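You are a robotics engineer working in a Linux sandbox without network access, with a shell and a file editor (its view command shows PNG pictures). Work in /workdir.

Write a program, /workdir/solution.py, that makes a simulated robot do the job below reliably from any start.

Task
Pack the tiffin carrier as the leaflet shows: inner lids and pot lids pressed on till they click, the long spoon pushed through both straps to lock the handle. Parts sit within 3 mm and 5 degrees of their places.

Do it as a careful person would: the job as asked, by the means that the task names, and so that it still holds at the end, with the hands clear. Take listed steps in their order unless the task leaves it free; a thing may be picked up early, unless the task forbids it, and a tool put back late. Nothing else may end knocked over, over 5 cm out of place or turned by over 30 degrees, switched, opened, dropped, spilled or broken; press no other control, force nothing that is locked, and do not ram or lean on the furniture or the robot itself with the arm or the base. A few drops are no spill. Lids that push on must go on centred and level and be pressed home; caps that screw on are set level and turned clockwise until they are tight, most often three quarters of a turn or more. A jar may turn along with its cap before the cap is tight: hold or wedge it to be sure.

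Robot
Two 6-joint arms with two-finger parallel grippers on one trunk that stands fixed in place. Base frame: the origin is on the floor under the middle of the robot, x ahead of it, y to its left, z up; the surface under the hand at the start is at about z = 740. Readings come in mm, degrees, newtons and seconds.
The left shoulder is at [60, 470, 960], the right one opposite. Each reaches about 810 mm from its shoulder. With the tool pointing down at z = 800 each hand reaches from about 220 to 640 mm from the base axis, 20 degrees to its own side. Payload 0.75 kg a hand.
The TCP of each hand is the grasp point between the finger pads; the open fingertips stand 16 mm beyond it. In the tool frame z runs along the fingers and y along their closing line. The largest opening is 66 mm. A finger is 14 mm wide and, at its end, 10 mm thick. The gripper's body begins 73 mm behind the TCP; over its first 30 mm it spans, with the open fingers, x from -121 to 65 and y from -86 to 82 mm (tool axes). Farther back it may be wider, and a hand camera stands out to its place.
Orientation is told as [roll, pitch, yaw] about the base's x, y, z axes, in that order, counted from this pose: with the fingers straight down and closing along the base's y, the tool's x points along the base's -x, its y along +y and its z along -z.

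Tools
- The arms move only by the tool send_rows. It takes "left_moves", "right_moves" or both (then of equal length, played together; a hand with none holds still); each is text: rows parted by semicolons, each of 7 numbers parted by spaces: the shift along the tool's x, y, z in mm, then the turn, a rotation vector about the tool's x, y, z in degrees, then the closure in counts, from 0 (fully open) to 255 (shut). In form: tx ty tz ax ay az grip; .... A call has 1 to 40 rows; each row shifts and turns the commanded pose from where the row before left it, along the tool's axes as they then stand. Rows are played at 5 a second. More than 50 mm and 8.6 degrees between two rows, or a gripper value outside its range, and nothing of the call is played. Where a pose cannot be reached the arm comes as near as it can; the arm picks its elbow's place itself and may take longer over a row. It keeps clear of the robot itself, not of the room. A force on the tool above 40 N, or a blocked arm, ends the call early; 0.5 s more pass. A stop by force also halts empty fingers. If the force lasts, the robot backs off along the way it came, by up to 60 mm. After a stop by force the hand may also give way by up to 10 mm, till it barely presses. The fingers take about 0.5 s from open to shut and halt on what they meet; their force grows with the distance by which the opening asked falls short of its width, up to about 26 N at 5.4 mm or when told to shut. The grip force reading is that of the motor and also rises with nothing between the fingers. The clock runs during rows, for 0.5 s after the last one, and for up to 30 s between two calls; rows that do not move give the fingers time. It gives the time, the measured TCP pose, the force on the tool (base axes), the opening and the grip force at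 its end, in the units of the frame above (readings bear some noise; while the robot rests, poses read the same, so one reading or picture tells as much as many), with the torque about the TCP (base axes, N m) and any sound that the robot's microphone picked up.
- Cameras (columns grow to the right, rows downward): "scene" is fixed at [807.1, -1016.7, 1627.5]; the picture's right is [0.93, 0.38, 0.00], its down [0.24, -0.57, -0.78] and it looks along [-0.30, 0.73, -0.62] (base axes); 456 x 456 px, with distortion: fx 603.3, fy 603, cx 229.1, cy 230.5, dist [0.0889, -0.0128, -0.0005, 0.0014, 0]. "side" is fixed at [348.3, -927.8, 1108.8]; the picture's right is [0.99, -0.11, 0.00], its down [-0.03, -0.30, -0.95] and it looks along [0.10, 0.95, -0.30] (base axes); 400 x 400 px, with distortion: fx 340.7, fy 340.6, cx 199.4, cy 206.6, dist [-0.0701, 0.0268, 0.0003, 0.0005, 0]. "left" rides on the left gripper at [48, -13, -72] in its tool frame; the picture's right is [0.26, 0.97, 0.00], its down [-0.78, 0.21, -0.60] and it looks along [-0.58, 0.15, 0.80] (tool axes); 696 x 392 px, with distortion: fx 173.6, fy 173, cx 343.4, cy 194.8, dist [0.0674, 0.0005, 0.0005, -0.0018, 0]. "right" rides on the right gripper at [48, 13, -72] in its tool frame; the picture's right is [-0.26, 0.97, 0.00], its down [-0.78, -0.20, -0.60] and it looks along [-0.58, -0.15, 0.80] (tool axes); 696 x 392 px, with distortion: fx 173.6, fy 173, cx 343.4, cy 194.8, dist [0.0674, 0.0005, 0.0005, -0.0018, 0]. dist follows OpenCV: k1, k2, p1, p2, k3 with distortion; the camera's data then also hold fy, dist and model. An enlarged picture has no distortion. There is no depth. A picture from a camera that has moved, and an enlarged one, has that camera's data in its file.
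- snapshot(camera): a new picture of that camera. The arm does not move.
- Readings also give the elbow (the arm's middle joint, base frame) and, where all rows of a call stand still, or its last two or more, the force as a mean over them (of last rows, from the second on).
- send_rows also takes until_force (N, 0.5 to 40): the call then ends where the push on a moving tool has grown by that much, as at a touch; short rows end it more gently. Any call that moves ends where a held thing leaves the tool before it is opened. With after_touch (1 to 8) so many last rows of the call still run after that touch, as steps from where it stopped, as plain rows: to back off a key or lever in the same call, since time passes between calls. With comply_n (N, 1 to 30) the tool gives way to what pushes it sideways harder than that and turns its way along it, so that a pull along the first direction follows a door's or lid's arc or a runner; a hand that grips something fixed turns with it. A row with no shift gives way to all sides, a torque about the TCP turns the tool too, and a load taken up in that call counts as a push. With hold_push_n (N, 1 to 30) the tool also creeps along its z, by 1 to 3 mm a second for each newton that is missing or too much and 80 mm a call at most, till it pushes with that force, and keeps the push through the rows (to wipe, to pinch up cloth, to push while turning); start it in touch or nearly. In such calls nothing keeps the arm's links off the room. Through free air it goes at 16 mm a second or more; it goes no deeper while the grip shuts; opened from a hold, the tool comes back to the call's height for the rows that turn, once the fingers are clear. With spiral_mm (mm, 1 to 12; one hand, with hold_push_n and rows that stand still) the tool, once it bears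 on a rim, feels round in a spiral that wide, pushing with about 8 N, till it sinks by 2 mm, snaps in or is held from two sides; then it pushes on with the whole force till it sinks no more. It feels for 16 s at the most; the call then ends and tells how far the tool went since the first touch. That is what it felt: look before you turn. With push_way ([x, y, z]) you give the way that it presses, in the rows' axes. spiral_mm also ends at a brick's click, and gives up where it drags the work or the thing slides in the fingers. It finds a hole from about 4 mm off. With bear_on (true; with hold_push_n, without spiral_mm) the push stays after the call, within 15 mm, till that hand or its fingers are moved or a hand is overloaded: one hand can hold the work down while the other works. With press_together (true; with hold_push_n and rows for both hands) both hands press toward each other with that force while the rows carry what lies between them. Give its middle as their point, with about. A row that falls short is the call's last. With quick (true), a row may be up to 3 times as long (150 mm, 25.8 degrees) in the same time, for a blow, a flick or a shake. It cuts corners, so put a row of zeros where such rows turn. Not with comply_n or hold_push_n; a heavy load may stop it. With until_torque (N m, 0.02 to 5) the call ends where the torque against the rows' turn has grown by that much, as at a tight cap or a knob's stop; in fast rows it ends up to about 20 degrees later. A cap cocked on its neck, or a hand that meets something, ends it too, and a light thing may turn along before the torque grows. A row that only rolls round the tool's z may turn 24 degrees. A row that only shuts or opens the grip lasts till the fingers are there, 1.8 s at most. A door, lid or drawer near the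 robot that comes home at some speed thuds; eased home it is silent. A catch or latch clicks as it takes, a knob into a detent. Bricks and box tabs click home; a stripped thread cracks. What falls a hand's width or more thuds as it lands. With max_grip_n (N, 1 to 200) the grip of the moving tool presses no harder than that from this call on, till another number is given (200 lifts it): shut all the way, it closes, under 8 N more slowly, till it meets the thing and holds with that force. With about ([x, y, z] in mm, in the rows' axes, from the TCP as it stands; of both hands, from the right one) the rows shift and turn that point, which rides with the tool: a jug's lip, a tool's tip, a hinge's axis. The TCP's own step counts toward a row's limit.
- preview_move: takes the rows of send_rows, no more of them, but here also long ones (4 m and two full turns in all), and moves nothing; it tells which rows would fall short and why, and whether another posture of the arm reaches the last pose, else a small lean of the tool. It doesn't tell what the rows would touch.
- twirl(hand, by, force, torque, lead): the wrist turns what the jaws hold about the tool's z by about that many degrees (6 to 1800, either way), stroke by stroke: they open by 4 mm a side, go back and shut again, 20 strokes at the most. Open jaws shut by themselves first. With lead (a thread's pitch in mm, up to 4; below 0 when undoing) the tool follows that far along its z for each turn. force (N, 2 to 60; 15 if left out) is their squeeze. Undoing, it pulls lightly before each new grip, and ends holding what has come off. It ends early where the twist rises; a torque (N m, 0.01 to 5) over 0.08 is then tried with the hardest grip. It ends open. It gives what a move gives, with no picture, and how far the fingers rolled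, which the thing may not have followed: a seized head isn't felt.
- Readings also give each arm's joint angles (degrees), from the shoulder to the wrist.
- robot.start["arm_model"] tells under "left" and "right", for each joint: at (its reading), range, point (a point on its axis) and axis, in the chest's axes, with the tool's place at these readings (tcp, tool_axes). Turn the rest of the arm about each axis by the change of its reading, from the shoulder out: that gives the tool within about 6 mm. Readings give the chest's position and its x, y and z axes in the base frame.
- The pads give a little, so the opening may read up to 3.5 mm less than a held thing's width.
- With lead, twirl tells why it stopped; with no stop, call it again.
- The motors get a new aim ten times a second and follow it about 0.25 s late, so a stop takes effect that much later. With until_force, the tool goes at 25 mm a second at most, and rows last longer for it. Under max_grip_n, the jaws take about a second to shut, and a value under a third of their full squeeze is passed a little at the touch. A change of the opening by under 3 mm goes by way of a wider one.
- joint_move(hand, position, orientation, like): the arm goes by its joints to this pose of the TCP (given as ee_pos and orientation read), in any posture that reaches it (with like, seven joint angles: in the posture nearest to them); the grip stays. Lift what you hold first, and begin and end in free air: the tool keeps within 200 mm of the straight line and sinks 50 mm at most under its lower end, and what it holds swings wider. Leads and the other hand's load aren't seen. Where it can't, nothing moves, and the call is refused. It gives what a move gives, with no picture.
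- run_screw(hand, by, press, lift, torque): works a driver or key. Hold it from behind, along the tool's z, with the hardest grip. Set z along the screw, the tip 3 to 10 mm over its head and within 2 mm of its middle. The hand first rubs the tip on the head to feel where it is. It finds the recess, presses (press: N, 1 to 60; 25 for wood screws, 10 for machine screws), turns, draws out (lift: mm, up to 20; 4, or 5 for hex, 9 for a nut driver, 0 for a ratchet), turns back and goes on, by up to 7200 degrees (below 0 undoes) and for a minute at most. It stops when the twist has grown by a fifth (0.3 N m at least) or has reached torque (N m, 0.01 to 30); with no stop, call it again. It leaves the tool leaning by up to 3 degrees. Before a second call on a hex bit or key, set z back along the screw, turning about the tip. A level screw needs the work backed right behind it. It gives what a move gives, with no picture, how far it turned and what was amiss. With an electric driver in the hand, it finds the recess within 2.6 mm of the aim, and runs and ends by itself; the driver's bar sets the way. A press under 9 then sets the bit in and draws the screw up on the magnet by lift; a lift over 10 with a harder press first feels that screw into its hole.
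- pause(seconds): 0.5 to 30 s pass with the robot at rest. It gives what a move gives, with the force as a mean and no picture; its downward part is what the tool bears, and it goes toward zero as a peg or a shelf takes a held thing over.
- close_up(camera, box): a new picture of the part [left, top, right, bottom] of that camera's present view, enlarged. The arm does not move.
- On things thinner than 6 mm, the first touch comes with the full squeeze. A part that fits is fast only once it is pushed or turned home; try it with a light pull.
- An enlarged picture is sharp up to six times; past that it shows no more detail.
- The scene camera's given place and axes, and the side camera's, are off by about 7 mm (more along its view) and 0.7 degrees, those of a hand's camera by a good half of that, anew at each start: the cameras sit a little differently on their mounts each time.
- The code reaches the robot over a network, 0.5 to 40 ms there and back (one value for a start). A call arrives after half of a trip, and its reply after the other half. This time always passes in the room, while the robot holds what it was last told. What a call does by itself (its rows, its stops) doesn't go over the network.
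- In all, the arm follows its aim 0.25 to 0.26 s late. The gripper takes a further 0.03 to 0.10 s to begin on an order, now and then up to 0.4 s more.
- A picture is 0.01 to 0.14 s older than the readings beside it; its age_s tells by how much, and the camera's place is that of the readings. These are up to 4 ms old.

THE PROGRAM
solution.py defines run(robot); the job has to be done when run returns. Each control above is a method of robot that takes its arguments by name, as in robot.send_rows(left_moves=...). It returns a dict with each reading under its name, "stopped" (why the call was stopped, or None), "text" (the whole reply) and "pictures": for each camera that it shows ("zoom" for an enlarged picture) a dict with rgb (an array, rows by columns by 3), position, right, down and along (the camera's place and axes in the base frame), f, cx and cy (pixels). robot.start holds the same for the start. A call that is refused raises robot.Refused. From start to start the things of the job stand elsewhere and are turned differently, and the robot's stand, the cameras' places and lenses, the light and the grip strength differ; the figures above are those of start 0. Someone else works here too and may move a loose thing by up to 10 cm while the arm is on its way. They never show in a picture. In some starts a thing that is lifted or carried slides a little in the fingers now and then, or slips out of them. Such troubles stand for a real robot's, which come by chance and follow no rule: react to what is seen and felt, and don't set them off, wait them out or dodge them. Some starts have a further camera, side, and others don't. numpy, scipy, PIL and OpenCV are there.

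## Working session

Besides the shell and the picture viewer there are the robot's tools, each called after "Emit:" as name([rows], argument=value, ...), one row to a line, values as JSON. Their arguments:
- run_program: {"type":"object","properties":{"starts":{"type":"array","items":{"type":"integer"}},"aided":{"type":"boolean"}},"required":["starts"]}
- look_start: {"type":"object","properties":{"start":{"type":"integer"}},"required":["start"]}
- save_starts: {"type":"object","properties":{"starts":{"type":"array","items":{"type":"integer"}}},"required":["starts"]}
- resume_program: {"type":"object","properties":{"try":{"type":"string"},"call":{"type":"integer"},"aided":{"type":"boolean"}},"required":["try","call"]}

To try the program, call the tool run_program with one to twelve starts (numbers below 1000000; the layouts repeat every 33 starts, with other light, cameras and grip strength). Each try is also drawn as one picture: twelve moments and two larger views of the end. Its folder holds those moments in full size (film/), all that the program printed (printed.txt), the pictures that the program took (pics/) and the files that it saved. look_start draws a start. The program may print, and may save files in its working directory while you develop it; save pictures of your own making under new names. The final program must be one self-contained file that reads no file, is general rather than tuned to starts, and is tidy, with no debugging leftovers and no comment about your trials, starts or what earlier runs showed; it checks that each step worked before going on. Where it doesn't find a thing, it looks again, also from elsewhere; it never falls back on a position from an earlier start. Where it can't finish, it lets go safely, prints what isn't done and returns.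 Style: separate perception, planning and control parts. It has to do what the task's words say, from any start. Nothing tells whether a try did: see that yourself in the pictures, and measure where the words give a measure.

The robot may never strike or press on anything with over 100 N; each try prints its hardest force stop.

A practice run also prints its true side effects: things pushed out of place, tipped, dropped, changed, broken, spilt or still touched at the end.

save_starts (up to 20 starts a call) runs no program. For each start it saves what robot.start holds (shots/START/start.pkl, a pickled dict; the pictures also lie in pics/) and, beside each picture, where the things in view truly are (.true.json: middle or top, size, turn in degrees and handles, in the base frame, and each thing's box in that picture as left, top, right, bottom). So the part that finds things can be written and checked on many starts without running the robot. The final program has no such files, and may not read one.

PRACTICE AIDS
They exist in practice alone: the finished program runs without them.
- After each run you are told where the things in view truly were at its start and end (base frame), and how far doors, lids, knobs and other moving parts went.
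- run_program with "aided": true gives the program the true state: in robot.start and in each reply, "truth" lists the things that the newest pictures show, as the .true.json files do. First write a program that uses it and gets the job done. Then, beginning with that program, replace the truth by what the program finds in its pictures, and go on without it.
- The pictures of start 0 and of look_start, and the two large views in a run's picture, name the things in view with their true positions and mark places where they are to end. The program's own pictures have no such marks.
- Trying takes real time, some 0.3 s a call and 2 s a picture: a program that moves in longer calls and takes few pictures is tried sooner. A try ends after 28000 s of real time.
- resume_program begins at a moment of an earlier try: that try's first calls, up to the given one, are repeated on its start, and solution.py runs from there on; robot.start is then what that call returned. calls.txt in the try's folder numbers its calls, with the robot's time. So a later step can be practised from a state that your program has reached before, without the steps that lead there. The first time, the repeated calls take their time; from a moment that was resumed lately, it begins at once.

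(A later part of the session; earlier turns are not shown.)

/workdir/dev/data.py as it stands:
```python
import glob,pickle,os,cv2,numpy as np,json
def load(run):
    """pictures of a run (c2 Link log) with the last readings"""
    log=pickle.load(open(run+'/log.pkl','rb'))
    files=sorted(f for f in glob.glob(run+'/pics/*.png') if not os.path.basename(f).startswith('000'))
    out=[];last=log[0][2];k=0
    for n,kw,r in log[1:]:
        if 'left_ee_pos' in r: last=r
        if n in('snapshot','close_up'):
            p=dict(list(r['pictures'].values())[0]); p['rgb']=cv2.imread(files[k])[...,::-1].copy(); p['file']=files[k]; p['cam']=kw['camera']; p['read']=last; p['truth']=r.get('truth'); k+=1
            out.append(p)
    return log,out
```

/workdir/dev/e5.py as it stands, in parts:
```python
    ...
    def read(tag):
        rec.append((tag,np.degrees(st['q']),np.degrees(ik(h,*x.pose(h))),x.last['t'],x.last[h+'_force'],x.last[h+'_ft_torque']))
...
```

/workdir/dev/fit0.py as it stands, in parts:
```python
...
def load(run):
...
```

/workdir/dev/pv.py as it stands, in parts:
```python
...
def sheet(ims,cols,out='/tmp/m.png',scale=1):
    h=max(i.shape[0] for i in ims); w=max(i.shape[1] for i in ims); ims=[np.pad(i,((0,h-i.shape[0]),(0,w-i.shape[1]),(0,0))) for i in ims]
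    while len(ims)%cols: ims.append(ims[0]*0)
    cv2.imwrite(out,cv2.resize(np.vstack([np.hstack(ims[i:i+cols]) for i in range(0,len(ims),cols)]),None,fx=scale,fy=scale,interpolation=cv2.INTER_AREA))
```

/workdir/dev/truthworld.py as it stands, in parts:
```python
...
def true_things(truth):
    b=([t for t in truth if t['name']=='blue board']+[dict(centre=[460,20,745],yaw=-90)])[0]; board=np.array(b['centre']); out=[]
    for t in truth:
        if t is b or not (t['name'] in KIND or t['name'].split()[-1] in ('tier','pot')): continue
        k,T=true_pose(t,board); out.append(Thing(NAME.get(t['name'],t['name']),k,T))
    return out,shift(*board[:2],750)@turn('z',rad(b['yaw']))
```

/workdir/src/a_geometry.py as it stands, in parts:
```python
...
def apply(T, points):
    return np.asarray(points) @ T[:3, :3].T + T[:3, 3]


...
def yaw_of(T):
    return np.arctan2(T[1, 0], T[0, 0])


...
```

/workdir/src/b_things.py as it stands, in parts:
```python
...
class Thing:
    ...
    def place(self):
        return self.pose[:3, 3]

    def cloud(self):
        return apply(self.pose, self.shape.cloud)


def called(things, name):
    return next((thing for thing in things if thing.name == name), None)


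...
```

```bash
cd /workdir; cat src/g_job.py; cat dev/logger.py
```

```text
# ======================================================================================
# Control: the job
# ======================================================================================

# The right hand's x, y, z, heading, tilt and lean (degrees); the left hand mirrors them.
PARKED = (280, -450, 1080, 0, 0, 0)
LOOKOUTS = [(300, -400, 1060, 0, 10, 0), (430, -430, 1060, 75, 20, 0), (520, -330, 1060, 60, 10, -15),
            (420, -170, 1060, 70, 25, 0), (330, -150, 1060, 0, 25, 0), (400, -200, 1060, -60, 0, 0),
            (500, -380, 1060, -40, 0, 20), (270, -330, 1080, 20, 0, -15)]
WIDE_OPEN = 66.0
ATTEMPTS = 9
# Where to try again, in the frame's axes, when a thing doesn't go in.
NUDGES = np.array([(0, 0), (0, 0), (1.5, 0.8), (-1.5, -0.8), (-0.8, 1.5), (0.8, -1.5), (2.8, 0), (-2.8, 0)])


def lookout(side, x, y, z, heading, tilt, lean):
    mirror = 1 if side == "right" else -1
    return shift(x, mirror * y, z) @ tool(*rad([mirror * heading, tilt, mirror * lean]))


class Hold:
    """A thing in a hand; `inside` is its pose in the tool's axes."""

    def __init__(self, arm, thing, grasp):
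        self.arm, self.thing, self.grasp = arm, thing, grasp
        self.inside = inv(arm.pose) @ thing.pose

    @property
    def firm(self):
        return max(0.8, self.grasp.width - 5) < self.arm.width < self.grasp.width + 3.5

    @property
    def pose(self):
        return self.arm.pose @ self.inside

    def blocker(self):
        return single(self.thing.shape, self.inside, np.zeros(6), held=True)

    def check(self):
        if not self.firm:
            raise Mishap(f"the {self.thing.name} is not in the fingers")

    def see(self, views, table, degrees=2.0):
        """Brings the pose in the hand up to date; tells whether the thing showed."""
        shape = self.thing.shape
        spread = [1.5, 1.5, 1.5, degrees, degrees, degrees]
        target = follow(views, [(shape, np.eye(4))], self.inside, spread, table.blockers(self.thing), True, self.grasp.pose[:3, 3])
        if target.found:
            self.inside = target.pose()
        return target.found

    def aim(self, seat, planned):
        """The tool's pose that has the thing on a seat, turned as in a planned pose of the tool."""
        turned = planned @ self.inside
        if self.thing.shape.turns:
            goal = min(seat @ self.thing.shape.symmetries(), key=lambda T: separation(T, turned)[1])
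        else:
            goal = at(levelled(turned, seat), seat[:3, 3])
        return goal @ inv(self.inside)


class Job:
    def __init__(self, robot):
        self.link = Link(robot)
        self.arms = {side: Arm(self.link, side) for side in SHOULDER}
        self.steps, self.tried = leaflet(), []
        self.table = self.hold = None
        self.way_out = {side: [] for side in SHOULDER}

    @property
    def step(self):
        return self.steps[0]

    @property
    def seat(self):
        return seat_of(self.step, self.table.things)

    @property
    def vessel(self):
        return called(self.table.things, self.step.closes)

    # ---- getting about ----

    def room(self):
        return Room([thing for thing in self.table.things if not (self.hold and thing is self.hold.thing)], self.table.board)

    def leave(self, arm):
        """Takes a hand back along the way by which it came close to something."""
        poses, self.way_out[arm.side] = self.way_out[arm.side], []
        if poses:
            arm.move(*poses, speed=12)

    def travel(self, arm, goal):
        self.leave(arm)
        load = (self.hold.thing.shape, self.hold.inside) if self.hold and self.hold.arm is arm else None
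        poses = Router(self.room(), arm.side, arm.pose, goal, max(arm.width, 0), load).route()
        if poses is None:
            raise Mishap(f"there is no clear way for the {arm.side} hand")
        arm.move(*poses, speed=24 if load else 34)

    def park(self, arm):
        parked = lookout(arm.side, *PARKED)
        self.leave(arm)
        if separation(arm.pose, parked)[0] > 30:
            if arm.pose[2, 3] > 1045 and lean_of(arm.pose @ DOWN) < rad(35):
                arm.move(parked)
            else:
                self.travel(arm, parked)

    def take_hand(self, side):
        for arm in self.arms.values():
            if arm.side != side:
                self.park(arm)
        return self.arms[side]

    # ---- looking round ----

    def look_round(self, variant):
        """Pictures from high above the table; each variant takes them from other places."""
        views, aside = [], np.array([(0, 0, 0, 0, 0, 0), (-25, 40, 0, 20, 0, 0), (15, -35, 0, -20, 5, 0)][variant])
        aside[2] = 40 * (self.step.kind in ("handle", "spoon"))
        for side in self.arms:
            arm, pictures, mounts = self.take_hand(side), [], []
            self.park(arm)
            arm.grip(WIDE_OPEN)
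            for place in LOOKOUTS:
                arm.move(lookout(side, *(place + aside)))
                pictures.append(arm.snap())
                mounts.append(untwist(inv(self.link.tool(side) @ arm.model.told_mount) @ camera_pose(pictures[-1])))
            if self.table is None:
                arm.model.told_mount = arm.model.told_mount @ twist(np.median(mounts, axis=0))
            views += [View(picture, arm.model, WIDE_OPEN) for picture in pictures]
        return views

    def survey(self):
        """Finds everything, looking again from elsewhere while something is missing."""
        views, first = [], self.table is None
        for variant in range(3):
            views = views[-2 * len(LOOKOUTS):] + self.look_round(variant)
            if first:
                board = calibrate(views)
                self.table = Table(board.pose())
            missing = ["board"] if first and board.agreement < 0.55 else self.table.take_stock(views, self.step)
            if not missing:
                break
        if first and "board" not in missing:
            self.table.refine(views)
        return missing

    # ---- taking and putting down ----

    def approach(self, thing, plan):
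        """Brings the open hand close to a thing and looks at it; returns the tool's pose for the grasp in the thing's axes."""
        arm, grasp, table = self.take_hand(plan.side), plan.grasp, self.table
        held_as, way = inv(thing.pose) @ plan.pick, plan.pick_way
        self.leave(arm)
        arm.grip(grasp.free_at + 3 if thing.packed else grasp.open_to)
        self.travel(arm, shift(*way[0]) @ plan.pick)
        self.way_out[arm.side] = [arm.pose]
        lean, views = 0.5 if lean_of(thing.pose) < rad(2) or thing.kind == "spoon" else 3.0, []
        if thing.packed:
            if table.see_carrier([arm.look()], thing).absent:
                raise Mishap("the carrier is not where it was")
        else:
            if len(self.tried) == 1 and table.gone(arm.look(), thing.place, 150):
                raise Mishap("something has been moved")
            views.append(arm.look(thing.cloud()))
            if table.see(views, thing, 4, 2, lean).absent:
                raise Mishap(f"the {thing.name} is not where it was")
        closer = shifted((thing.pose @ held_as)[None], [*(w for w in way[1:-1] if norm(w) > 32), 30 * unit(way[-2])])[0]
        self.way_out[arm.side] = [*closer[::-1], *self.way_out[arm.side]]
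        arm.move(*closer, speed=10)
        if not thing.packed and not table.see([*views, arm.look(thing.cloud())], thing, 4, 2, lean).found:
            raise Mishap(f"the {thing.name} is not where it was")
        return held_as

    def pick(self, thing, plan, held_as):
        arm = self.arms[plan.side]
        arm.glide(thing.pose @ held_as, unit(plan.pick_way[-2]), (22, 14, 8, 4, 0))
        arm.grip(0)
        self.hold = Hold(arm, thing, plan.grasp)
        self.hold.check()

    def lift(self):
        hold, arm = self.hold, self.hold.arm
        begun = arm.pose
        self.way_out[arm.side] = [shift(z=LIFT + 10) @ begun]
        for height, speed in ((14, 4), (LIFT + 10, 9)):
            arm.move(shift(z=height) @ begun, speed=speed)
            hold.check()
        self.way_out[arm.side] = []
        hold.see([arm.look(apply(hold.pose, hold.thing.shape.cloud))], self.table, degrees=4.0)

    def carry(self, seat, ways, plan):
        """Carries the held thing to the start of a way to its seat; returns the tool's pose there and the way."""
        hold, arm = self.hold, self.hold.arm
        options = place_options(self.room(), arm.side, seat, hold.thing.shape, inv(hold.inside), hold.grasp.free_at, ways)
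        best = np.argmax(options.ratings - 0.5 * np.abs(inverse(arm.side, options.poses)[:, 5] - arm.joints[5]))
        place, way = options.poses[best], options.ways[best]
        if options.ratings[best] < UNREACHABLE / 2:
            place, way = hold.aim(seat, plan.place), plan.place_way
        self.travel(arm, shift(*way[0]) @ place)
        hold.check()
        self.way_out[arm.side] = [arm.pose]
        return place, way

    def release(self, seat=None):
        """Opens the fingers; what they held then lies level with the seat, if it has one."""
        hold, self.hold = self.hold, None
        if seat is not None:
            hold.thing.pose = settled(hold.pose, seat)
        hold.arm.grip(hold.grasp.free_at)

    def put_down(self, spot, plan):
        hold, arm = self.hold, self.hold.arm
        place, way = self.carry(spot, [FROM_ABOVE], plan)
        hold.see([arm.look(apply(hold.pose, hold.thing.shape.cloud))], self.table)
        place = hold.aim(spot, place)
        arm.move(shift(z=12) @ place, speed=10)
        arm.glide(place, UP, (8, 4))
        arm.bear(place, 4)
        self.release(spot)
        self.leave(arm)

    # ---- packing ----

    def align(self, place, doubt=3.0):
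        """Looks at the held thing and the carrier; returns the tool's pose that seats the thing."""
        hold, arm, table, vessel = self.hold, self.hold.arm, self.table, self.vessel
        hold.check()
        cloud = hold.thing.shape.cloud
        views = [arm.look(), arm.look(np.r_[apply(hold.pose, cloud), apply(self.seat, cloud)])]
        hold.see(views, table)
        hold.thing.pose = hold.pose
        if table.see_carrier(views, *self.unreliable(), doubt=doubt).absent:
            raise Mishap("the carrier is not where it was")
        if vessel and not vessel.closed:
            table.see(views, vessel, 1.5, 0.3, 0.2)
        return hold.aim(self.seat, place)

    def unreliable(self):
        """What doesn't tell where this step's seat is: for handle and spoon only the straps do; a pot moves with its lid."""
        if self.step.kind in ("handle", "spoon"):
            return [thing for thing in self.table.things if thing is not self.table.frame]
        return [self.vessel] if self.step.kind == "pot lid" else []

    def enter(self, place, way):
        """Brings the held thing in between the straps, till it is over its seat."""
        arm, over = self.hold.arm, way[0][2] * UP
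        near = 0.27 * way[0] + 0.73 * over
        if self.step.kind != "handle":
            arm.move(shift(*near) @ place, speed=12)
            place = self.align(place)
            arm.move(shift(*near) @ place)
        self.way_out[arm.side] = [shift(*over) @ place, shift(*way[0]) @ place]
        arm.move(shift(*over) @ place, speed=4)
        return place

    def lower(self, place, way):
        """Lowers the held thing onto its seat; where it doesn't go in, the hand rises and tries a little aside."""
        arm, handle = self.hold.arm, self.step.kind == "handle"
        hover = 11 + (STRAP_TOP - self.step.seat[2, 3] if handle else 4)
        for nudge in NUDGES:
            self.way_out[arm.side] = [shift(z=way[0][2]) @ place, shift(*way[0]) @ place]
            if arm.pose[2, 3] < place[2, 3] + hover - 4:
                arm.move(at(arm.pose, [*arm.pose[:2, 3], place[2, 3] + hover]), speed=4)
            arm.move(shift(z=hover) @ place, speed=6)
            place = self.align(place, 0.6 if handle else 3.0)
            goal = shift(*self.table.frame.pose[:3, :2] @ nudge) @ place
            if handle:
                arm.glide(goal, UP, hover - np.array([3, 6, 8.5]))
                if arm.sink(goal, hover - 19) < 7:
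                    return
            elif self.vessel and not self.vessel.closed:
                if self.press_home(goal):
                    return
            elif self.set_down(goal):
                return
        raise Mishap(f"the {self.step.name} doesn't go in")

    def set_down(self, goal):
        """Sets the held thing down, again while it lands beside the goal; tells whether it got all the way down."""
        hold, arm, aim = self.hold, self.hold.arm, goal
        for again in range(4):
            if again:
                arm.move(shift(z=13) @ aim, speed=4)
            arm.glide(aim, UP, (10, 7, 4))
            arm.bear(aim, 2.5)
            miss = (hold.pose - goal @ hold.inside)[:3, 3]
            if norm(miss[:2]) < 0.9:
                break
            aim = shift(*np.clip(-0.4 * miss[:2], -1, 1)) @ aim
        hold.check()
        return miss[2] < 7

    def press_home(self, goal):
        """Presses ever harder on the held lid; tells whether it clicked. A pot that was pushed aside is set right."""
        arm, self.link.sounds = self.hold.arm, ""
        try:
            arm.glide(goal, UP, (11, 8, 5))
            for force in (5, 9, 13, 17):
                if "snap" not in self.link.sounds:
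                    arm.bear(goal, force)
        finally:
            self.vessel.closed = "snap" in self.link.sounds
        arm.bear(goal, 2)
        if self.vessel.closed and self.step.kind == "pot lid":
            goal = self.align(goal)
            if norm((arm.pose - goal)[:2, 3]) > 1.2:
                arm.move(shift(z=13) @ arm.pose, speed=4)
                self.set_down(self.align(goal))
        return self.vessel.closed

    def thread(self, place, way):
        """Pushes the spoon through the straps, aiming anew before each hole and checking that it went through."""
        arm, back = self.hold.arm, unit(way[0])
        self.way_out[arm.side] = [shift(*way[0]) @ place]
        for face in (STRAP_AT + 1.5, -STRAP_AT + 1.5):
            touch = face - SPOON_HOME - SPOON_TIP
            if (arm.pose - place)[:3, 3] @ back > touch - 7:
                place = self.pierce(place, back, touch)
        arm.glide(shift(z=-1) @ place, back, (2.5, 0))
        self.way_out[arm.side] = [shift(z=LIFT) @ place]

    def pierce(self, place, back, touch):
        """Passes the spoon's tip through the hole that it would `touch` so far from its seat."""
        arm = self.hold.arm
        for nudge in NUDGES:
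            arm.move(shift(*back * (touch + 19)) @ place, speed=6)
            arm.glide(place, back, [touch + 14])
            place = self.align(place)
            goal = shift(*self.table.frame.pose[:3, 1:3] @ nudge) @ place
            arm.glide(goal, back, touch + np.array([11, 8, 5, 2, -4, -12]))
            pushed = self.align(place)
            if (arm.pose - pushed)[:3, 3] @ back < touch - 6:
                return pushed
        raise Mishap("the spoon doesn't go through the strap")

    def insert(self, plan):
        """Brings the held thing to its seat and lets go of it there."""
        thing, way = self.hold.thing, plan.pick_way
        again, thing.packed = thing.packed, False
        if again:
            place = self.hold.aim(self.seat, plan.pick)
        else:
            self.lift()
            place, way = self.carry(self.seat, entry_ways(self.step, self.table.frame.pose), plan)
            place = self.align(place)
        if self.step.kind == "spoon":
            self.thread(place, way)
        else:
            self.lower(place if again else self.enter(place, way), way)
        thing.name, thing.packed = self.step.name, True
        self.release(self.seat)

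    def sits(self, thing, arm):
        """Looks at the step's thing on the carrier; tells whether it sits as it should, the more leniently the more was tried."""
        table, vessel = self.table, self.vessel
        closed = vessel is not None and vessel.closed
        if closed and thing.kind == "inner lid":
            return True
        views = [arm.look(), arm.look(thing.cloud())]
        carrier = table.see_carrier(views, thing, *self.unreliable(), doubt=0.6 if thing.kind == "handle" else 3.0)
        if carrier.absent or not table.see(views, thing, 3, *((0.7, 0.3) if closed else (2, 2))).found:
            raise Mishap(f"the {thing.name} does not show on the carrier")
        off = inv(self.seat) @ thing.pose
        if abs(off[2, 3]) > 5 or (lean_of(off) > rad(3.5) and thing.kind != "spoon"):
            return False
        thing.pose = settled(thing.pose, self.seat)
        if closed:
            vessel.pose = settled(thing.pose, vessel.pose)
        slack = {"handle": 4.5, "spoon": 2.3}.get(thing.kind, 1.8) + 0.3 * (len(self.tried) - 1)
        return norm(off[:2, 3]) < slack and closed == (vessel is not None)

    def attempt(self):
        """Brings the step's thing one transfer nearer to its seat; tells whether it sits there."""
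        step, things, board = self.step, self.table.things, self.table.board
        thing = called(things, step.name) or thing_for(step, things)
        if thing is None:
            raise Mishap(f"the {step.name} was not found")
        transfer = (not thing.packed and clearing(things, board, self.steps)) or transfer_for(step, thing, things, board, self.tried)
        thing, plan = transfer.thing, transfer.plan
        if plan.side is None:
            raise Mishap(f"no hand can bring the {step.name} to its place")
        self.tried.append((plan.side, plan.grasp))
        arm, held_as = self.arms[plan.side], self.approach(thing, plan)
        if thing.packed and self.sits(thing, arm):
            return True
        self.pick(thing, plan, held_as)
        if transfer.spot is not None:
            self.lift()
            self.put_down(transfer.spot, plan)
            self.tried.pop()
            return False
        self.insert(plan)
        arm.move(self.way_out[arm.side].pop(0), speed=8)
        return self.sits(thing, arm)

    # ---- setbacks and the whole ----

    def set_free(self, seat):
        """Lowers the held thing straight down till it is borne, and opens the fingers."""
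        hold = self.hold
        height = hold.pose[2, 3] - seat[2, 3]
        hold.arm.sink(shift(z=-height) @ hold.arm.pose, height)
        self.release(seat)

    def let_go(self):
        """Puts down what is still held, on its seat if it is there already, and takes the hands out of the way."""
        hold = self.hold
        if hold and not hold.firm:
            self.release()
        elif hold and (separation(hold.pose, self.seat)[0] < 8 or (self.vessel and self.vessel.closed)):
            hold.thing.name, hold.thing.packed = self.step.name, True
            self.set_free(self.seat)
        elif hold:
            self.leave(hold.arm)
            hold.thing.pose = hold.pose
            transfer = Planner(self.table.things, self.table.board, hold.thing).spot_for(hold.arm.side, hold.grasp, hold.arm.pose)
            if transfer is None:
                raise Mishap(f"there is no free spot for the {hold.thing.name}")
            self.put_down(transfer.spot, transfer.plan)
        for arm in self.arms.values():
            self.park(arm)

    def pack(self):
        """Does the step at hand; after a mishap it puts down what it holds and looks round anew."""
        lost, self.tried = False, []
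        for _ in range(ATTEMPTS):
            try:
                if lost:
                    self.let_go()
                    self.survey()
                    lost = False
                if self.attempt():
                    return True
            except Mishap as mishap:
                print(f"{self.step.name}: {mishap}")
                lost = True
        return False

    def withdraw(self):
        """Ends with the hands empty and clear."""
        for last_resort in (False, False, True):
            try:
                if last_resort and self.hold:
                    self.set_free(self.table.board)
                return self.let_go()
            except Mishap as mishap:
                print(mishap)

    def run(self):
        for arm in self.arms.values():
            arm.move(at(arm.pose, [*arm.pose[:2, 3], 1075]), lookout(arm.side, *PARKED))
        missing = self.survey()
        if {"board", "frame"} & set(missing):
            raise Mishap("not found: " + ", ".join(missing))
        while self.steps and self.pack():
            self.steps.pop(0)
        self.withdraw()


def run(robot):
    job = Job(robot)
    try:
        job.run()
    except Mishap as mishap:
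        print(mishap)
    print("Not packed: " + ", ".join(step.name for step in job.steps) if job.steps else "The carrier is packed.")


# ---------------- development log ----------------
import pickle,time,traceback
np.set_printoptions(linewidth=220,suppress=True,precision=1)
LOG=open('log.txt','w'); EV=[]; G={'truth':{},'n':0,'pics':0}
def say(*a):
    print('[%d %.0f]'%(G['n'],G['job'].link.readings['t']),*a,file=LOG,flush=True)
def f1(v): return '('+' '.join('%.1f'%x for x in np.ravel(v))+')'
def tru(thing,near=None):
    c=[t for t in G.get('now') or [] if NAME.get(t['name'],t['name']) in (thing.name,thing.kind)]
    if not c: return None
    ref=thing.place if near is None else near
    t=min(c,key=lambda t:norm(np.array(t['centre'])-ref)); p=np.array(t['centre'],float)
    if thing.kind=='frame': p[2]=750
    elif thing.kind!='spoon': p[2]-=thing.shape.height/2
    return p,t
def mid(thing,T=None):
    T=thing.pose if T is None else T
    if thing.kind=='frame': return T[:3,3]
    return T[:3,3] if thing.kind=='spoon' else apply(T,[0,0,thing.shape.height/2])-[0,0,thing.shape.height/2]
def wrapm(cls,name,before=None,after=None):
    old=getattr(cls,name)
    def new(self,*a,**k):
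        if before: before(self,*a,**k)
        r=old(self,*a,**k)
        if after:
            try: after(self,r,*a,**k)
            except Exception: say('logger',traceback.format_exc()[-300:])
        return r
    setattr(cls,name,new)
def _picture(self,side,box):
    r=self.robot.close_up(camera=side,box=[int(e) for e in box]); G['n']+=1; G['pics']+=1; p=r['pictures']['zoom']; p['index']=G['pics']
    if r.get('truth'): G['now']=r['truth']
    EV.append(('pic',G['n'],dict({k:v for k,v in p.items() if k!='rgb'},cam=side,truth=r.get('truth'),read={k:v for k,v in self.readings.items() if k not in('pictures','text','truth')})))
    return p
Link.picture=_picture
def _play(self,r,side,rows):
    G['n']+=1
    if r or self.readings.get('heard'): say('   !!',r,self.readings.get('heard'))
wrapm(Link,'play',after=_play)
def _vinit(self,r,picture,*a): self.index=picture['index']
wrapm(View,'__init__',after=_vinit)
_follow=follow
def follow(views,parts,start,spread,others,held=False,pivot=(0,0,0)):
    t=_follow(views,parts,start,spread,others,held,pivot); T=t.pose() if t.found else None
    nm={id(v):k for k,v in SHAPES.items()}
    EV.append(('follow',G['n'],dict(views=[(v.index,v.opening) for v in views],parts=[(nm[id(s)],p) for s,p in parts],start=start,spread=spread,held=held,pivot=pivot,out=T,err={v.model.side:(v.model.error.copy(),v.model.told_mount) for v in views},others=[([(nm[id(s)],p) for s,p in o.parts],o.pose(),o.held) for o in others],step=G['job'].steps[0].name)))
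    G.setdefault('fits',[]).append('%s%d/%d'%('' if T is not None else 'FAIL',t.seen,100*t.agreement)); return t
_fit=fit
def fit(views,targets,*a,**k):
    G['lastfit']=targets[0]; return _fit(views,targets,*a,**k)
def fits(): return ' '.join(G.pop('fits',[])[-6:])
def _survey(j,r):
    say('survey missing',r,'board',f1(j.table.board[:2,3]),*[h[0]+f1(deg(a.model.error[:6]))+f1(a.model.error[9:12]) for h,a in j.arms.items()])
    say('   ',' '.join('%s%s%s'%(t.name,f1(t.place),'^%d'%deg(lean_of(t.pose)) if lean_of(t.pose)>.04 else '') for t in j.table.things))
wrapm(Job,'survey',after=_survey)
def _pick0(j,thing,plan): say('== pick',thing.name,plan.side,'rating %.0f'%plan.rating,'tilt %.0f'%deg(lean_of(plan.pick@DOWN)),'heading %.0f>%.0f'%(deg(yaw_of(plan.pick@DOWN)),deg(yaw_of(plan.place@DOWN))),'again'*thing.packed); G['was']=thing.pose.copy()
def _hinit(h,r,arm,thing,grasp):
    s=replace(thing.shape,samples=360).symmetries()@grasp.pose; e=min((untwist(inv(T)@inv(h.inside)) for T in s),key=lambda e:norm(e[3:]))
    say('   grasp: seen-survey',f1(thing.place-G['was'][:3,3]),'tool err',f1(e[:3]),'width',arm.width,fits()); G['in0']=h.inside
wrapm(Job,'approach',before=_pick0); wrapm(Hold,'__init__',after=_hinit)
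def inhand(h):
    d=untwist(inv(G['in0'])@h.inside); G['in0']=h.inside; t=tru(h.thing,h.pose[:3,3])
    return 'hand'+f1(d[:3])+f1(deg(d[3:]))+' lean %.1f'%deg(lean_of(h.pose))+('/%s'%t[1].get('tilt') if t else '')
wrapm(Job,'lift',after=lambda j,r: say('   lifted',inhand(j.hold),'w',j.hold.arm.width,fits()))
def _align(j,r,place,doubt=3):
    step=j.step; h=j.hold; fr=j.table.frame; rel=mid(h.thing,h.pose)-j.seat[:3,3]; ref=j.vessel if j.vessel and not j.vessel.closed else fr; a,b=tru(h.thing,h.pose[:3,3]),tru(ref); s=''
    if a and b:
        true=a[0]-np.r_[b[0][:2],750+step.seat[2,3]]-(0 if ref is not fr else upright(fr.pose)[:3,:3]@(inv(fr.pose)@j.seat)[:3,3]*[1,1,0]); s='ERR'+f1(rel-true)
    say('   align rel',f1(rel),s,inhand(h),'fr',f1(fr.place),'%.1f %.1f'%(deg(lean_of(fr.pose)),deg(yaw_of(fr.pose))),fits())
wrapm(Job,'align',after=_align)
def _bear(a,r,goal,force=0): say('     bear %.0f'%force,f1(a.pose[:3,3]-goal[:3,3]),'F',f1(a.link.readings[a.side+'_force']))
wrapm(Arm,'bear',after=_bear)
def _glide(a,r,goal,way,d): say('     glide',f1(a.pose[:3,3]-goal[:3,3]-way*d[-1]))
wrapm(Arm,'glide',after=_glide)
def _send0(a,commands): G['cmd']=(a,commands[-1],commands[0])
def _send(a,r,commands):
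    d=separation(forward(a.side,a.command),forward(a.side,a.joints))[0]
    if d>G.get('lagmax',18): G['lagmax']=d; say('     lag %.0f'%d,f1(deg(a.joints)),f1(deg(a.command-a.joints)))
wrapm(Arm,'send',before=_send0,after=_send)
_see=Table.see
def see(t,views,thing,*a):
    r=_see(t,views,thing,*a); G['seen']=thing.pose.copy(); return r
Table.see=see
def _inspect(j,r,t,arm):
    a,b=tru(t),tru(j.table.frame); fr=j.table.frame.pose; s=''; step=j.step; off=inv(fr@step.seat)@G['seen'] if t.kind!='inner lid' else np.eye(4)
    if a and b: s='TRUE'+f1(upright(fr)[:3,:3].T@(a[0]-b[0])-step.seat[:3,3])+' tilt %s frame %s %s'%(a[1].get('tilt'),f1(b[0][:2]),b[1]['yaw'])
    say('   inspect',r,f1(off[:3,3]),'%.1f'%deg(lean_of(off)),s,fits())
wrapm(Job,'sits',after=_inspect)
wrapm(Job,'put_down',before=lambda j,spot,plan: say('   put down at',f1(spot[:3,3])))
def _minit(m,r,text):
    say('   MISHAP',text,fits(),*(('q',f1(deg(G['cmd'][0].joints)),'first',f1(deg(G['cmd'][2])),'last',f1(deg(G['cmd'][1])),'F',f1(G['job'].link.readings[G['cmd'][0].side+'_force'])) if 'stopped' in text else ())); G['mis']=G.get('mis',0)+1
    if G['mis']>5: raise RuntimeError('too many mishaps')
Mishap.__init__=lambda self,text:(Exception.__init__(self,text),_minit(self,None,text))[0]
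wrapm(Job,'__init__',after=lambda j,r,robot: G.update(job=j))
_run=run
def run(robot):
    try: _run(robot)
    except RuntimeError: pass
    except Exception: print(traceback.format_exc()[-700:])
    finally: pickle.dump(EV,open('events.pkl','wb')); say('end cpu %.0f'%time.process_time())
```

```bash
cd /workdir; cat dev/truthworld.py; ls runs | tail -20; ls shots | wc -l
```

```text
KIND={'carrier frame':'frame','carrier handle':'handle','long spoon':'spoon','spoon rest':'rest','inner lid':'inner lid','pot lid':'pot lid','carrier lid':'carrier lid'}
NAME={'spice powder pot':'spice pot','carrier frame':'frame','carrier handle':'handle','long spoon':'spoon','spoon rest':'rest'}
def true_pose(t,board):
    n=t['name']; k=KIND.get(n) or n.split()[-1]; c=np.array(t['centre'],float); T=turn('z',rad(t.get('yaw',0)))
    if k=='spoon': return k,shift(*c)@T
    if t.get('tilt'):
        d=(c[:2]-board[:2]); e=np.abs(d)-[175,430]; i=e.argmax(); o=np.zeros(3); o[i]=np.sign(d[i])
        T=twist(np.r_[0,0,0,np.cross([0,0,1],o)*rad(t['tilt'])])@T
    return k,shift(*c)@T@shift(z=-SHAPES[k].height/2)
def true_things(truth):
    b=([t for t in truth if t['name']=='blue board']+[dict(centre=[460,20,745],yaw=-90)])[0]; board=np.array(b['centre']); out=[]
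    for t in truth:
        if t is b or not (t['name'] in KIND or t['name'].split()[-1] in ('tier','pot')): continue
        k,T=true_pose(t,board); out.append(Thing(NAME.get(t['name'],t['name']),k,T))
    return out,shift(*board[:2],750)@turn('z',rad(b['yaw']))
020_start0
020_start18
020_start3
020_start4
021_start0
021_start18
021_start3
021_start4
022_start0
022_start18
022_start3
022_start4
023_start0
023_start10
023_start16
023_start18
023_start3
023_start4
024_start10
024_start3
33
```

```bash
cd /workdir; cat dev/rep.py dev/pv.py dev/show.py dev/ev.py dev/build.sh dev/ed.py dev/lg.sh
```

```text
# replay of logged follow() calls
exec(open('/workdir/dev/pv.py').read())
import pickle,glob,re
class Run:
    def __init__(s,name):
        s.d='/workdir/runs/'+name; s.ev=pickle.load(open(s.d+'/events.pkl','rb'))
        s.files=sorted(glob.glob(s.d+'/pics/*zoom.png'),key=lambda f:int(re.findall(r'(\d+)_zoom',f)[0]))
        s.pics={e['index']:e for k,n,e in s.ev if k=='pic'}; s.fol=[(n,e) for k,n,e in s.ev if k=='follow']
    def view(s,i,opening,err):
        p=dict(s.pics[i]); p['rgb']=cv2.imread(s.files[i-1])[...,::-1]
        m=ArmModel(p['cam'],err[p['cam']][1]); m.error=err[p['cam']][0].copy(); v=View(p,m,opening); v.index=i; v.truth=p['truth']; return v
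    def case(s,e):
        views=[s.view(i,o,e['err']) for i,o in e['views']]
        parts=[(SHAPES[k],p) for k,p in e['parts']]
        others=[Target([(SHAPES[k],p) for k,p in ps],T,np.zeros(6),h) for ps,T,h in e['others']]
        return views,parts,others
def shown(views,t,others):
    return [Match(v,t,[b for o in others for b in o.bodies(v)],[t],6) for v in views]
if __name__=='__main__':
    ims=[]
    for name in sys.argv[1:]:
        r=Run(name)
        for n,e in r.fol:
            if e['out'] is None and len(e['views'])<6:
                views,parts,others=r.case(e); t=Target(parts,e['start'],np.array(e['spread'],float),e['held'],e['pivot']); fit(views,[t],others); m=shown(views,t,others)
                print(name,n,[k for k,_ in e['parts']],t.seen,'%.2f'%t.agreement,t.error[:3],deg(t.error[3:]))
                ims+=[draw(v,m) for v in views[:2]]
    sheet(ims[:12],2,scale=1)
import sys,time; sys.path.insert(0,'/workdir/dev')
from data import *
from scipy.optimize import least_squares
exec(''.join(open('/workdir/'+f).read() for f in ['src/a_geometry.py','src/b_things.py','src/c_perception.py','src/d_finding.py','src/e_planning.py','src/f_control.py','src/g_job.py','dev/truthworld.py']))
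np.set_printoptions(precision=1,suppress=True,linewidth=200)
def toolpose(r,h): return pose(Rotation.from_euler('xyz',r[h+'_orientation'],degrees=True).as_matrix()@DOWN[:3,:3],r[h+'_ee_pos'])
def survey(run):
    log,pics=load(run); st=log[0][2]
    def told(h):
        m0=inv(toolpose(st,h))@camera_pose(st['pictures'][h])
        return m0@twist(np.median([untwist(inv(m0)@inv(toolpose(p['read'],h))@camera_pose(p)) for p in pics if p['cam']==h],0))
    models={h:ArmModel(h,told(h)) for h in('left','right')}
    V={h:[View(p,models[h],p['read'][h+'_grip_width']) for p in pics if p['cam']==h and 'dist' not in p][:11] for h in models}
    truth={(t['name'],tuple(t['centre'])):t for p in pics+[st] for t in p['truth'] or []}
    return models,V,list(truth.values())
def draw(view,matches=(),k=1,hulls=False):
    im=(255*cv2.cvtColor(view.lab,cv2.COLOR_Lab2BGR).clip(0,1)**.8).astype(np.uint8); im=cv2.resize(im,None,fx=k,fy=k,interpolation=cv2.INTER_CUBIC)
    for m in matches:
        if m.view is view:
            ok=((np.abs(m.offsets)<2)&(m.strengths>.25)).any(1)
            for p,o in zip(m.pixels,ok): cv2.circle(im,tuple((((p+.5)*k-.5)*16).astype(int)),12,(0,255,0) if o else (0,0,255),-1,cv2.LINE_AA,4)
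    if hulls:
        for h in finger_hulls(round(view.opening)):
            c=np.concatenate([np.linspace(a,b,12) for a in h.corners for b in h.corners]); C=apply(inv(view.model.mount()),c); C=C[C[:,2]>5]
            cv2.polylines(im,[cv2.convexHull((view.pixels(C)*k).astype(np.int32))],True,(0,255,255),1)
    return im
def sheet(ims,cols,out='/tmp/m.png',scale=1):
    h=max(i.shape[0] for i in ims); w=max(i.shape[1] for i in ims); ims=[np.pad(i,((0,h-i.shape[0]),(0,w-i.shape[1]),(0,0))) for i in ims]
    while len(ims)%cols: ims.append(ims[0]*0)
    cv2.imwrite(out,cv2.resize(np.vstack([np.hstack(ims[i:i+cols]) for i in range(0,len(ims),cols)]),None,fx=scale,fy=scale,interpolation=cv2.INTER_AREA))
# show.py run n:k:view ... : replay the k-th follow at call n and draw that view
exec(open('/workdir/dev/rep.py').read().split("if __name__")[0])
r=Run(sys.argv[1]); ims=[]
for a in sys.argv[2:]:
    n,k,vi=(list(map(int,a.split(':')))+[-1])[:3]; e=[e for m,e in r.fol if m==n][k]
    views,parts,others=r.case(e); t=follow(views,parts,e['start'],e['spread'],others,e['held'],e['pivot']); m=shown(views,t,others)
    print(a,[k for k,_ in e['parts']],t.seen,'%.2f'%t.agreement,t.error[:3],deg(t.error[3:]),'doubt',t.doubt[:3],deg(t.doubt[3:])); ims.append(draw(views[vi],m))
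sheet(ims,2)
# ev.py runs... : error of (thing - carrier seat) at hovers and inspections, for variants of the carrier fit
exec(open('/workdir/dev/rep.py').read().split("if __name__")[0])
import warnings; warnings.simplefilter('ignore')
STEP={s.name:s for s in leaflet()}
def true_of(tr,name,kind,near):
    c=[t for t in tr if NAME.get(t['name'],t['name']) in (name,kind)]
    if not c: return None
    t=min(c,key=lambda t:norm(np.array(t['centre'])[:2]-near[:2])+abs(t['centre'][2]-near[2])); return t
def isc(e): return any(k=='frame' for k,_ in e['parts'])
def cases(r):
    for (n,a),(m,b) in zip(r.fol[:-1],r.fol[1:]):
        if n!=m or a['views']!=b['views'] or len(a['views'])!=2: continue
        if a['held'] and isc(b): yield n,'hover',a,b
        elif isc(a) and not b['held'] and b['parts'][0][0]==STEP[b['step']].kind: yield n,'look',b,a
def variants(r,c):
    views,parts,others=r.case(c); out={}; parts.sort(key=lambda p:p[0] is not SHAPES['frame'])
    out['all']=follow(views,parts,c['start'],c['spread'],others,False,c['pivot'])
    oth=others+[single(s,c['start']@p,np.zeros(6)) for s,p in parts[1:]]
    out['frame']=follow(views,parts[:1],out['all'].pose() if out['all'].found else c['start'],c['spread'],oth,False,c['pivot'])
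    return out
if __name__=='__main__':
  rows=[]
  for name in sys.argv[1:]:
    r=Run(name)
    for n,what,h,c in cases(r):
        st=STEP[h['step']]
        if st.kind in('handle','spoon') or h['out'] is None: continue
        views=[r.view(i,o,h['err']) for i,o in h['views']]; tr=views[0].truth+views[1].truth
        T=views[0].tool()@h['out'] if h['held'] else h['out']; mid=apply(T,[0,0,SHAPES[st.kind].height/2])
        if norm((mid-(c['start']@st.seat)[:3,3])[:2])>8: continue
        a=true_of(tr,st.name,st.kind,mid); f=true_of(tr,'frame','frame',mid)
        if not a or not f: continue
        true=np.array(a['centre'])-[*f['centre'][:2],750]; row=dict(run=name,n=n,what=what,kind=st.kind,step=st.name,side=views[0].model.side,true=true,heading=deg(yaw_of(views[0].tool()@DOWN)),tilt=deg(lean_of(views[0].tool()@DOWN)))
        for k,t in variants(r,c).items():
            F=t.pose(); local=apply(inv(F),mid); row[k]=(upright(F)[:3,:3]@local-true) if t.found else np.full(3,np.nan); row[k+'n']=t.seen; row[k+'lean']=deg(F[:2,2]); row[k+'yaw']=deg(wrap(2*(yaw_of(F)-rad(f['yaw'])))/2)
        rows.append(row)
  pickle.dump(rows,open('/tmp/ev.pkl','wb'))
  for what in('hover','look'):
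    for st in STEP:
        R=[x for x in rows if x['what']==what and x['step']==st]
        if R: print(what,st[:14].ljust(14),len(R),*[' %s %s sd %s miss %d n %d'%(k,np.nanmean([x[k] for x in R],0),np.nanstd([x[k] for x in R],0),sum(np.isnan(x[k][0]) for x in R),np.mean([x[k+'n'] for x in R])) for k in('all','frame')])
#!/bin/bash
cd /workdir; cat src/[a-g]_*.py > solution.py
if [ "$1" = dev ]; then head -2 dev/truthworld.py >> solution.py; cat dev/logger.py $2 >> solution.py; fi
python3 -c "exec(open('solution.py').read())"
def sub(f,a,b,n=1):
    f={'a':'a_geometry','b':'b_things','c':'c_perception','d':'d_finding','e':'e_planning','f':'f_control','g':'g_job'}.get(f,f)
    f='/workdir/src/%s.py'%f if '/' not in f else '/workdir/'+f
    s=open(f).read(); assert a in s,(f,a); open(f,'w').write(s.replace(a,b,n))
def between(f,a,b,new):
    """replace from the start of a up to (not including) b"""
    f={'a':'a_geometry','b':'b_things','c':'c_perception','d':'d_finding','e':'e_planning','f':'f_control','g':'g_job'}.get(f,f)
    f='/workdir/src/%s.py'%f if '/' not in f else '/workdir/'+f
    s=open(f).read(); i=s.index(a); j=s.index(b,i+1) if b else len(s); open(f,'w').write(s[:i]+new+s[j:])
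#!/bin/bash
# lg.sh run 'from pattern' lines
grep -v -E "^\S+ \S+     [a-z]" /workdir/runs/$1/log.txt | grep -m1 -A${3:-400} -E "$2" | cut -c1-210 | sed 's/  */ /g'
```

```bash
cd /workdir; cat > dev/maps.py <<'E'
exec(open('/workdir/dev/pv.py').read())
import json,glob,pickle
def layout(n):
    tr={}
    for f in glob.glob('/workdir/shots/%d/pics/*.true.json'%n):
        j=json.load(open(f)); j=j['things'] if isinstance(j,dict) and 'things' in j else j
        for t in j: tr[(t['name'],tuple(t['centre']))]=t
    return true_things(list(tr.values()))
def plot(things,board,n,k=.4):
    im=np.full((int(560*k),int(1100*k),3),255,np.uint8)
    P=lambda p:np.int32(np.c_[(550-p[:,1])*k,(760-p[:,0])*k])
    cv2.polylines(im,[P(apply(board,[[-430,-175,0],[430,-175,0],[430,175,0],[-430,175,0]]))],True,(200,100,0))
    col={'frame':(0,0,255),'tier':(120,120,120),'pot':(0,120,200),'pot lid':(0,200,0),'inner lid':(200,200,100),'carrier lid':(0,0,0),'handle':(200,0,200),'spoon':(255,0,0),'rest':(50,100,150)}
    for t in things: cv2.polylines(im,[cv2.convexHull(P(t.cloud()))],True,col[t.kind],1)
    cv2.putText(im,str(n),(3,14),0,.5,(0,0,0)); return im,P
if __name__=='__main__':
    ims=[]
    for n in range(33):
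        th,b=layout(n); f=called(th,'frame'); ims.append(plot(th,b,n)[0]); print(n,f.place[:2],int(deg(yaw_of(f.pose))),b[:2,3],end=' | ')
    sheet(ims[:20],4)
E
python3 dev/maps.py; for r in 023_start10 023_start16; do grep -B4 -E "left the tool|not in the fingers" runs/$r/log.txt | grep -v MISHAP | cut -c1-170; done
```

```text
0 [415.  20.] -90 [460.  20.] | 1 [465. 120.] -90 [510. 120.] | 2 [460. -27.] -90 [505. -28.] | 3 [415.  20.] -90 [460.  20.] | 4 [465. 120.] -90 [510. 120.] | 5 [465.  70.] -90 [510.  70.] | 6 [465.  70.] -90 [510.  70.] | 7 [465.  20.] -90 [510.  20.] | 8 [415. -80.] -90 [460. -80.] | 9 [465.  70.] -90 [460.  20.] | 10 [465. -30.] -90 [510. -30.] | 11 [415.  70.] -90 [460.  20.] | 12 [465. -30.] -90 [510. -30.] | 13 [415.  70.] -90 [460.  70.] | 14 [411. -26.] -89 [456. -25.] | 15 [465. -30.] -90 [510. -30.] | 16 [415.  20.] -90 [460.  20.] | 17 [415.  70.] -90 [460.  70.] | 18 [415. -30.] -90 [460. -30.] | 19 [465.  70.] -90 [510.  70.] | 20 [415.  20.] -90 [460.  20.] | 21 [415. -30.] -90 [460. -30.] | 22 [422.  78.] 82 [460.  70.] | 23 [426.  -2.] 178 [460.  20.] | 24 [415.  20.] -90 [460.  20.] | 25 [415.  20.] -90 [460.  20.] | 26 [415.  20.] -90 [460.  20.] | 27 [415.  70.] -90 [460.  70.] | 28 [465.  70.] -90 [510.  70.] | 29 [415.  20.] -90 [460.  20.] | 30 [465. -30.] -90 [510. -30.] | 31 [415. -30.] -90 [460. -30.] | 32 [415.  70.] -90 [460.  70.] | [168 254]      glide (-0.8 0.3 -0.1)
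[169 254]    grasp: seen-survey (-1.2 0.5 0.9) tool err (0.4 0.3 -0.2) width 4.0 150/99 282/97
[170 256]      lag 28 (-22.7 49.1 65.4 8.8 38.1 -24.5) (-0.0 -2.1 -0.4 1.4 -0.1 -0.2)
[172 258]    lifted hand(1.5 -1.9 -1.3)(-1.0 0.2 0.7) lean 1.1/1 w 4.1 91/95
[173 261]    !! stopped in row 10 (left hand): the held thing left the tool; the commanded pose is now the measured one None
--
[210 316] == pick rasam tier left rating 27 tilt 31 heading -20>-40 
[221 358]      glide (-0.1 -0.7 -0.7)
[222 359]    grasp: seen-survey (-0.5 0.2 0.7) tool err (-0.6 0.2 0.6) width 2.7 2839/75 146/97 277/96
[223 361]      lag 28 (-34.8 48.9 66.0 11.2 38.4 -28.0) (0.3 -2.9 0.7 0.1 -0.3 0.2)
[224 362]    !! stopped in row 8 (left hand): the held thing left the tool; the commanded pose is now the measured one None
--
[539 792] == pick carrier lid right rating 20 tilt 50 heading 68>16 
[552 814]      glide (-1.3 0.7 -1.6)
[553 816]    grasp: seen-survey (-1.7 -0.4 1.8) tool err (0.3 0.7 1.6) width 26.5 149/89 295/86
[556 820]    lifted hand(-0.5 1.1 0.2)(0.0 -0.0 1.1) lean 0.5/0 w 26.5 109/88
[557 828]    !! stopped in row 33 (right hand): the held thing left the tool; the commanded pose is now the measured one thud
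[256 372] == pick cashew pot right rating 23 tilt 2 heading -85>12 
[268 396]      glide (-0.2 -0.4 -0.7)
[269 397]    grasp: seen-survey (0.9 -0.5 0.6) tool err (-0.4 0.5 0.6) width 3.6 121/95 215/94
[272 400]    lifted hand(5.0 -4.2 -1.6)(-2.4 -5.5 4.1) lean 20.1/22 w 3.2 48/95
[273 404]    !! stopped in row 16 (right hand): the held thing left the tool; the commanded pose is now the measured one None
```

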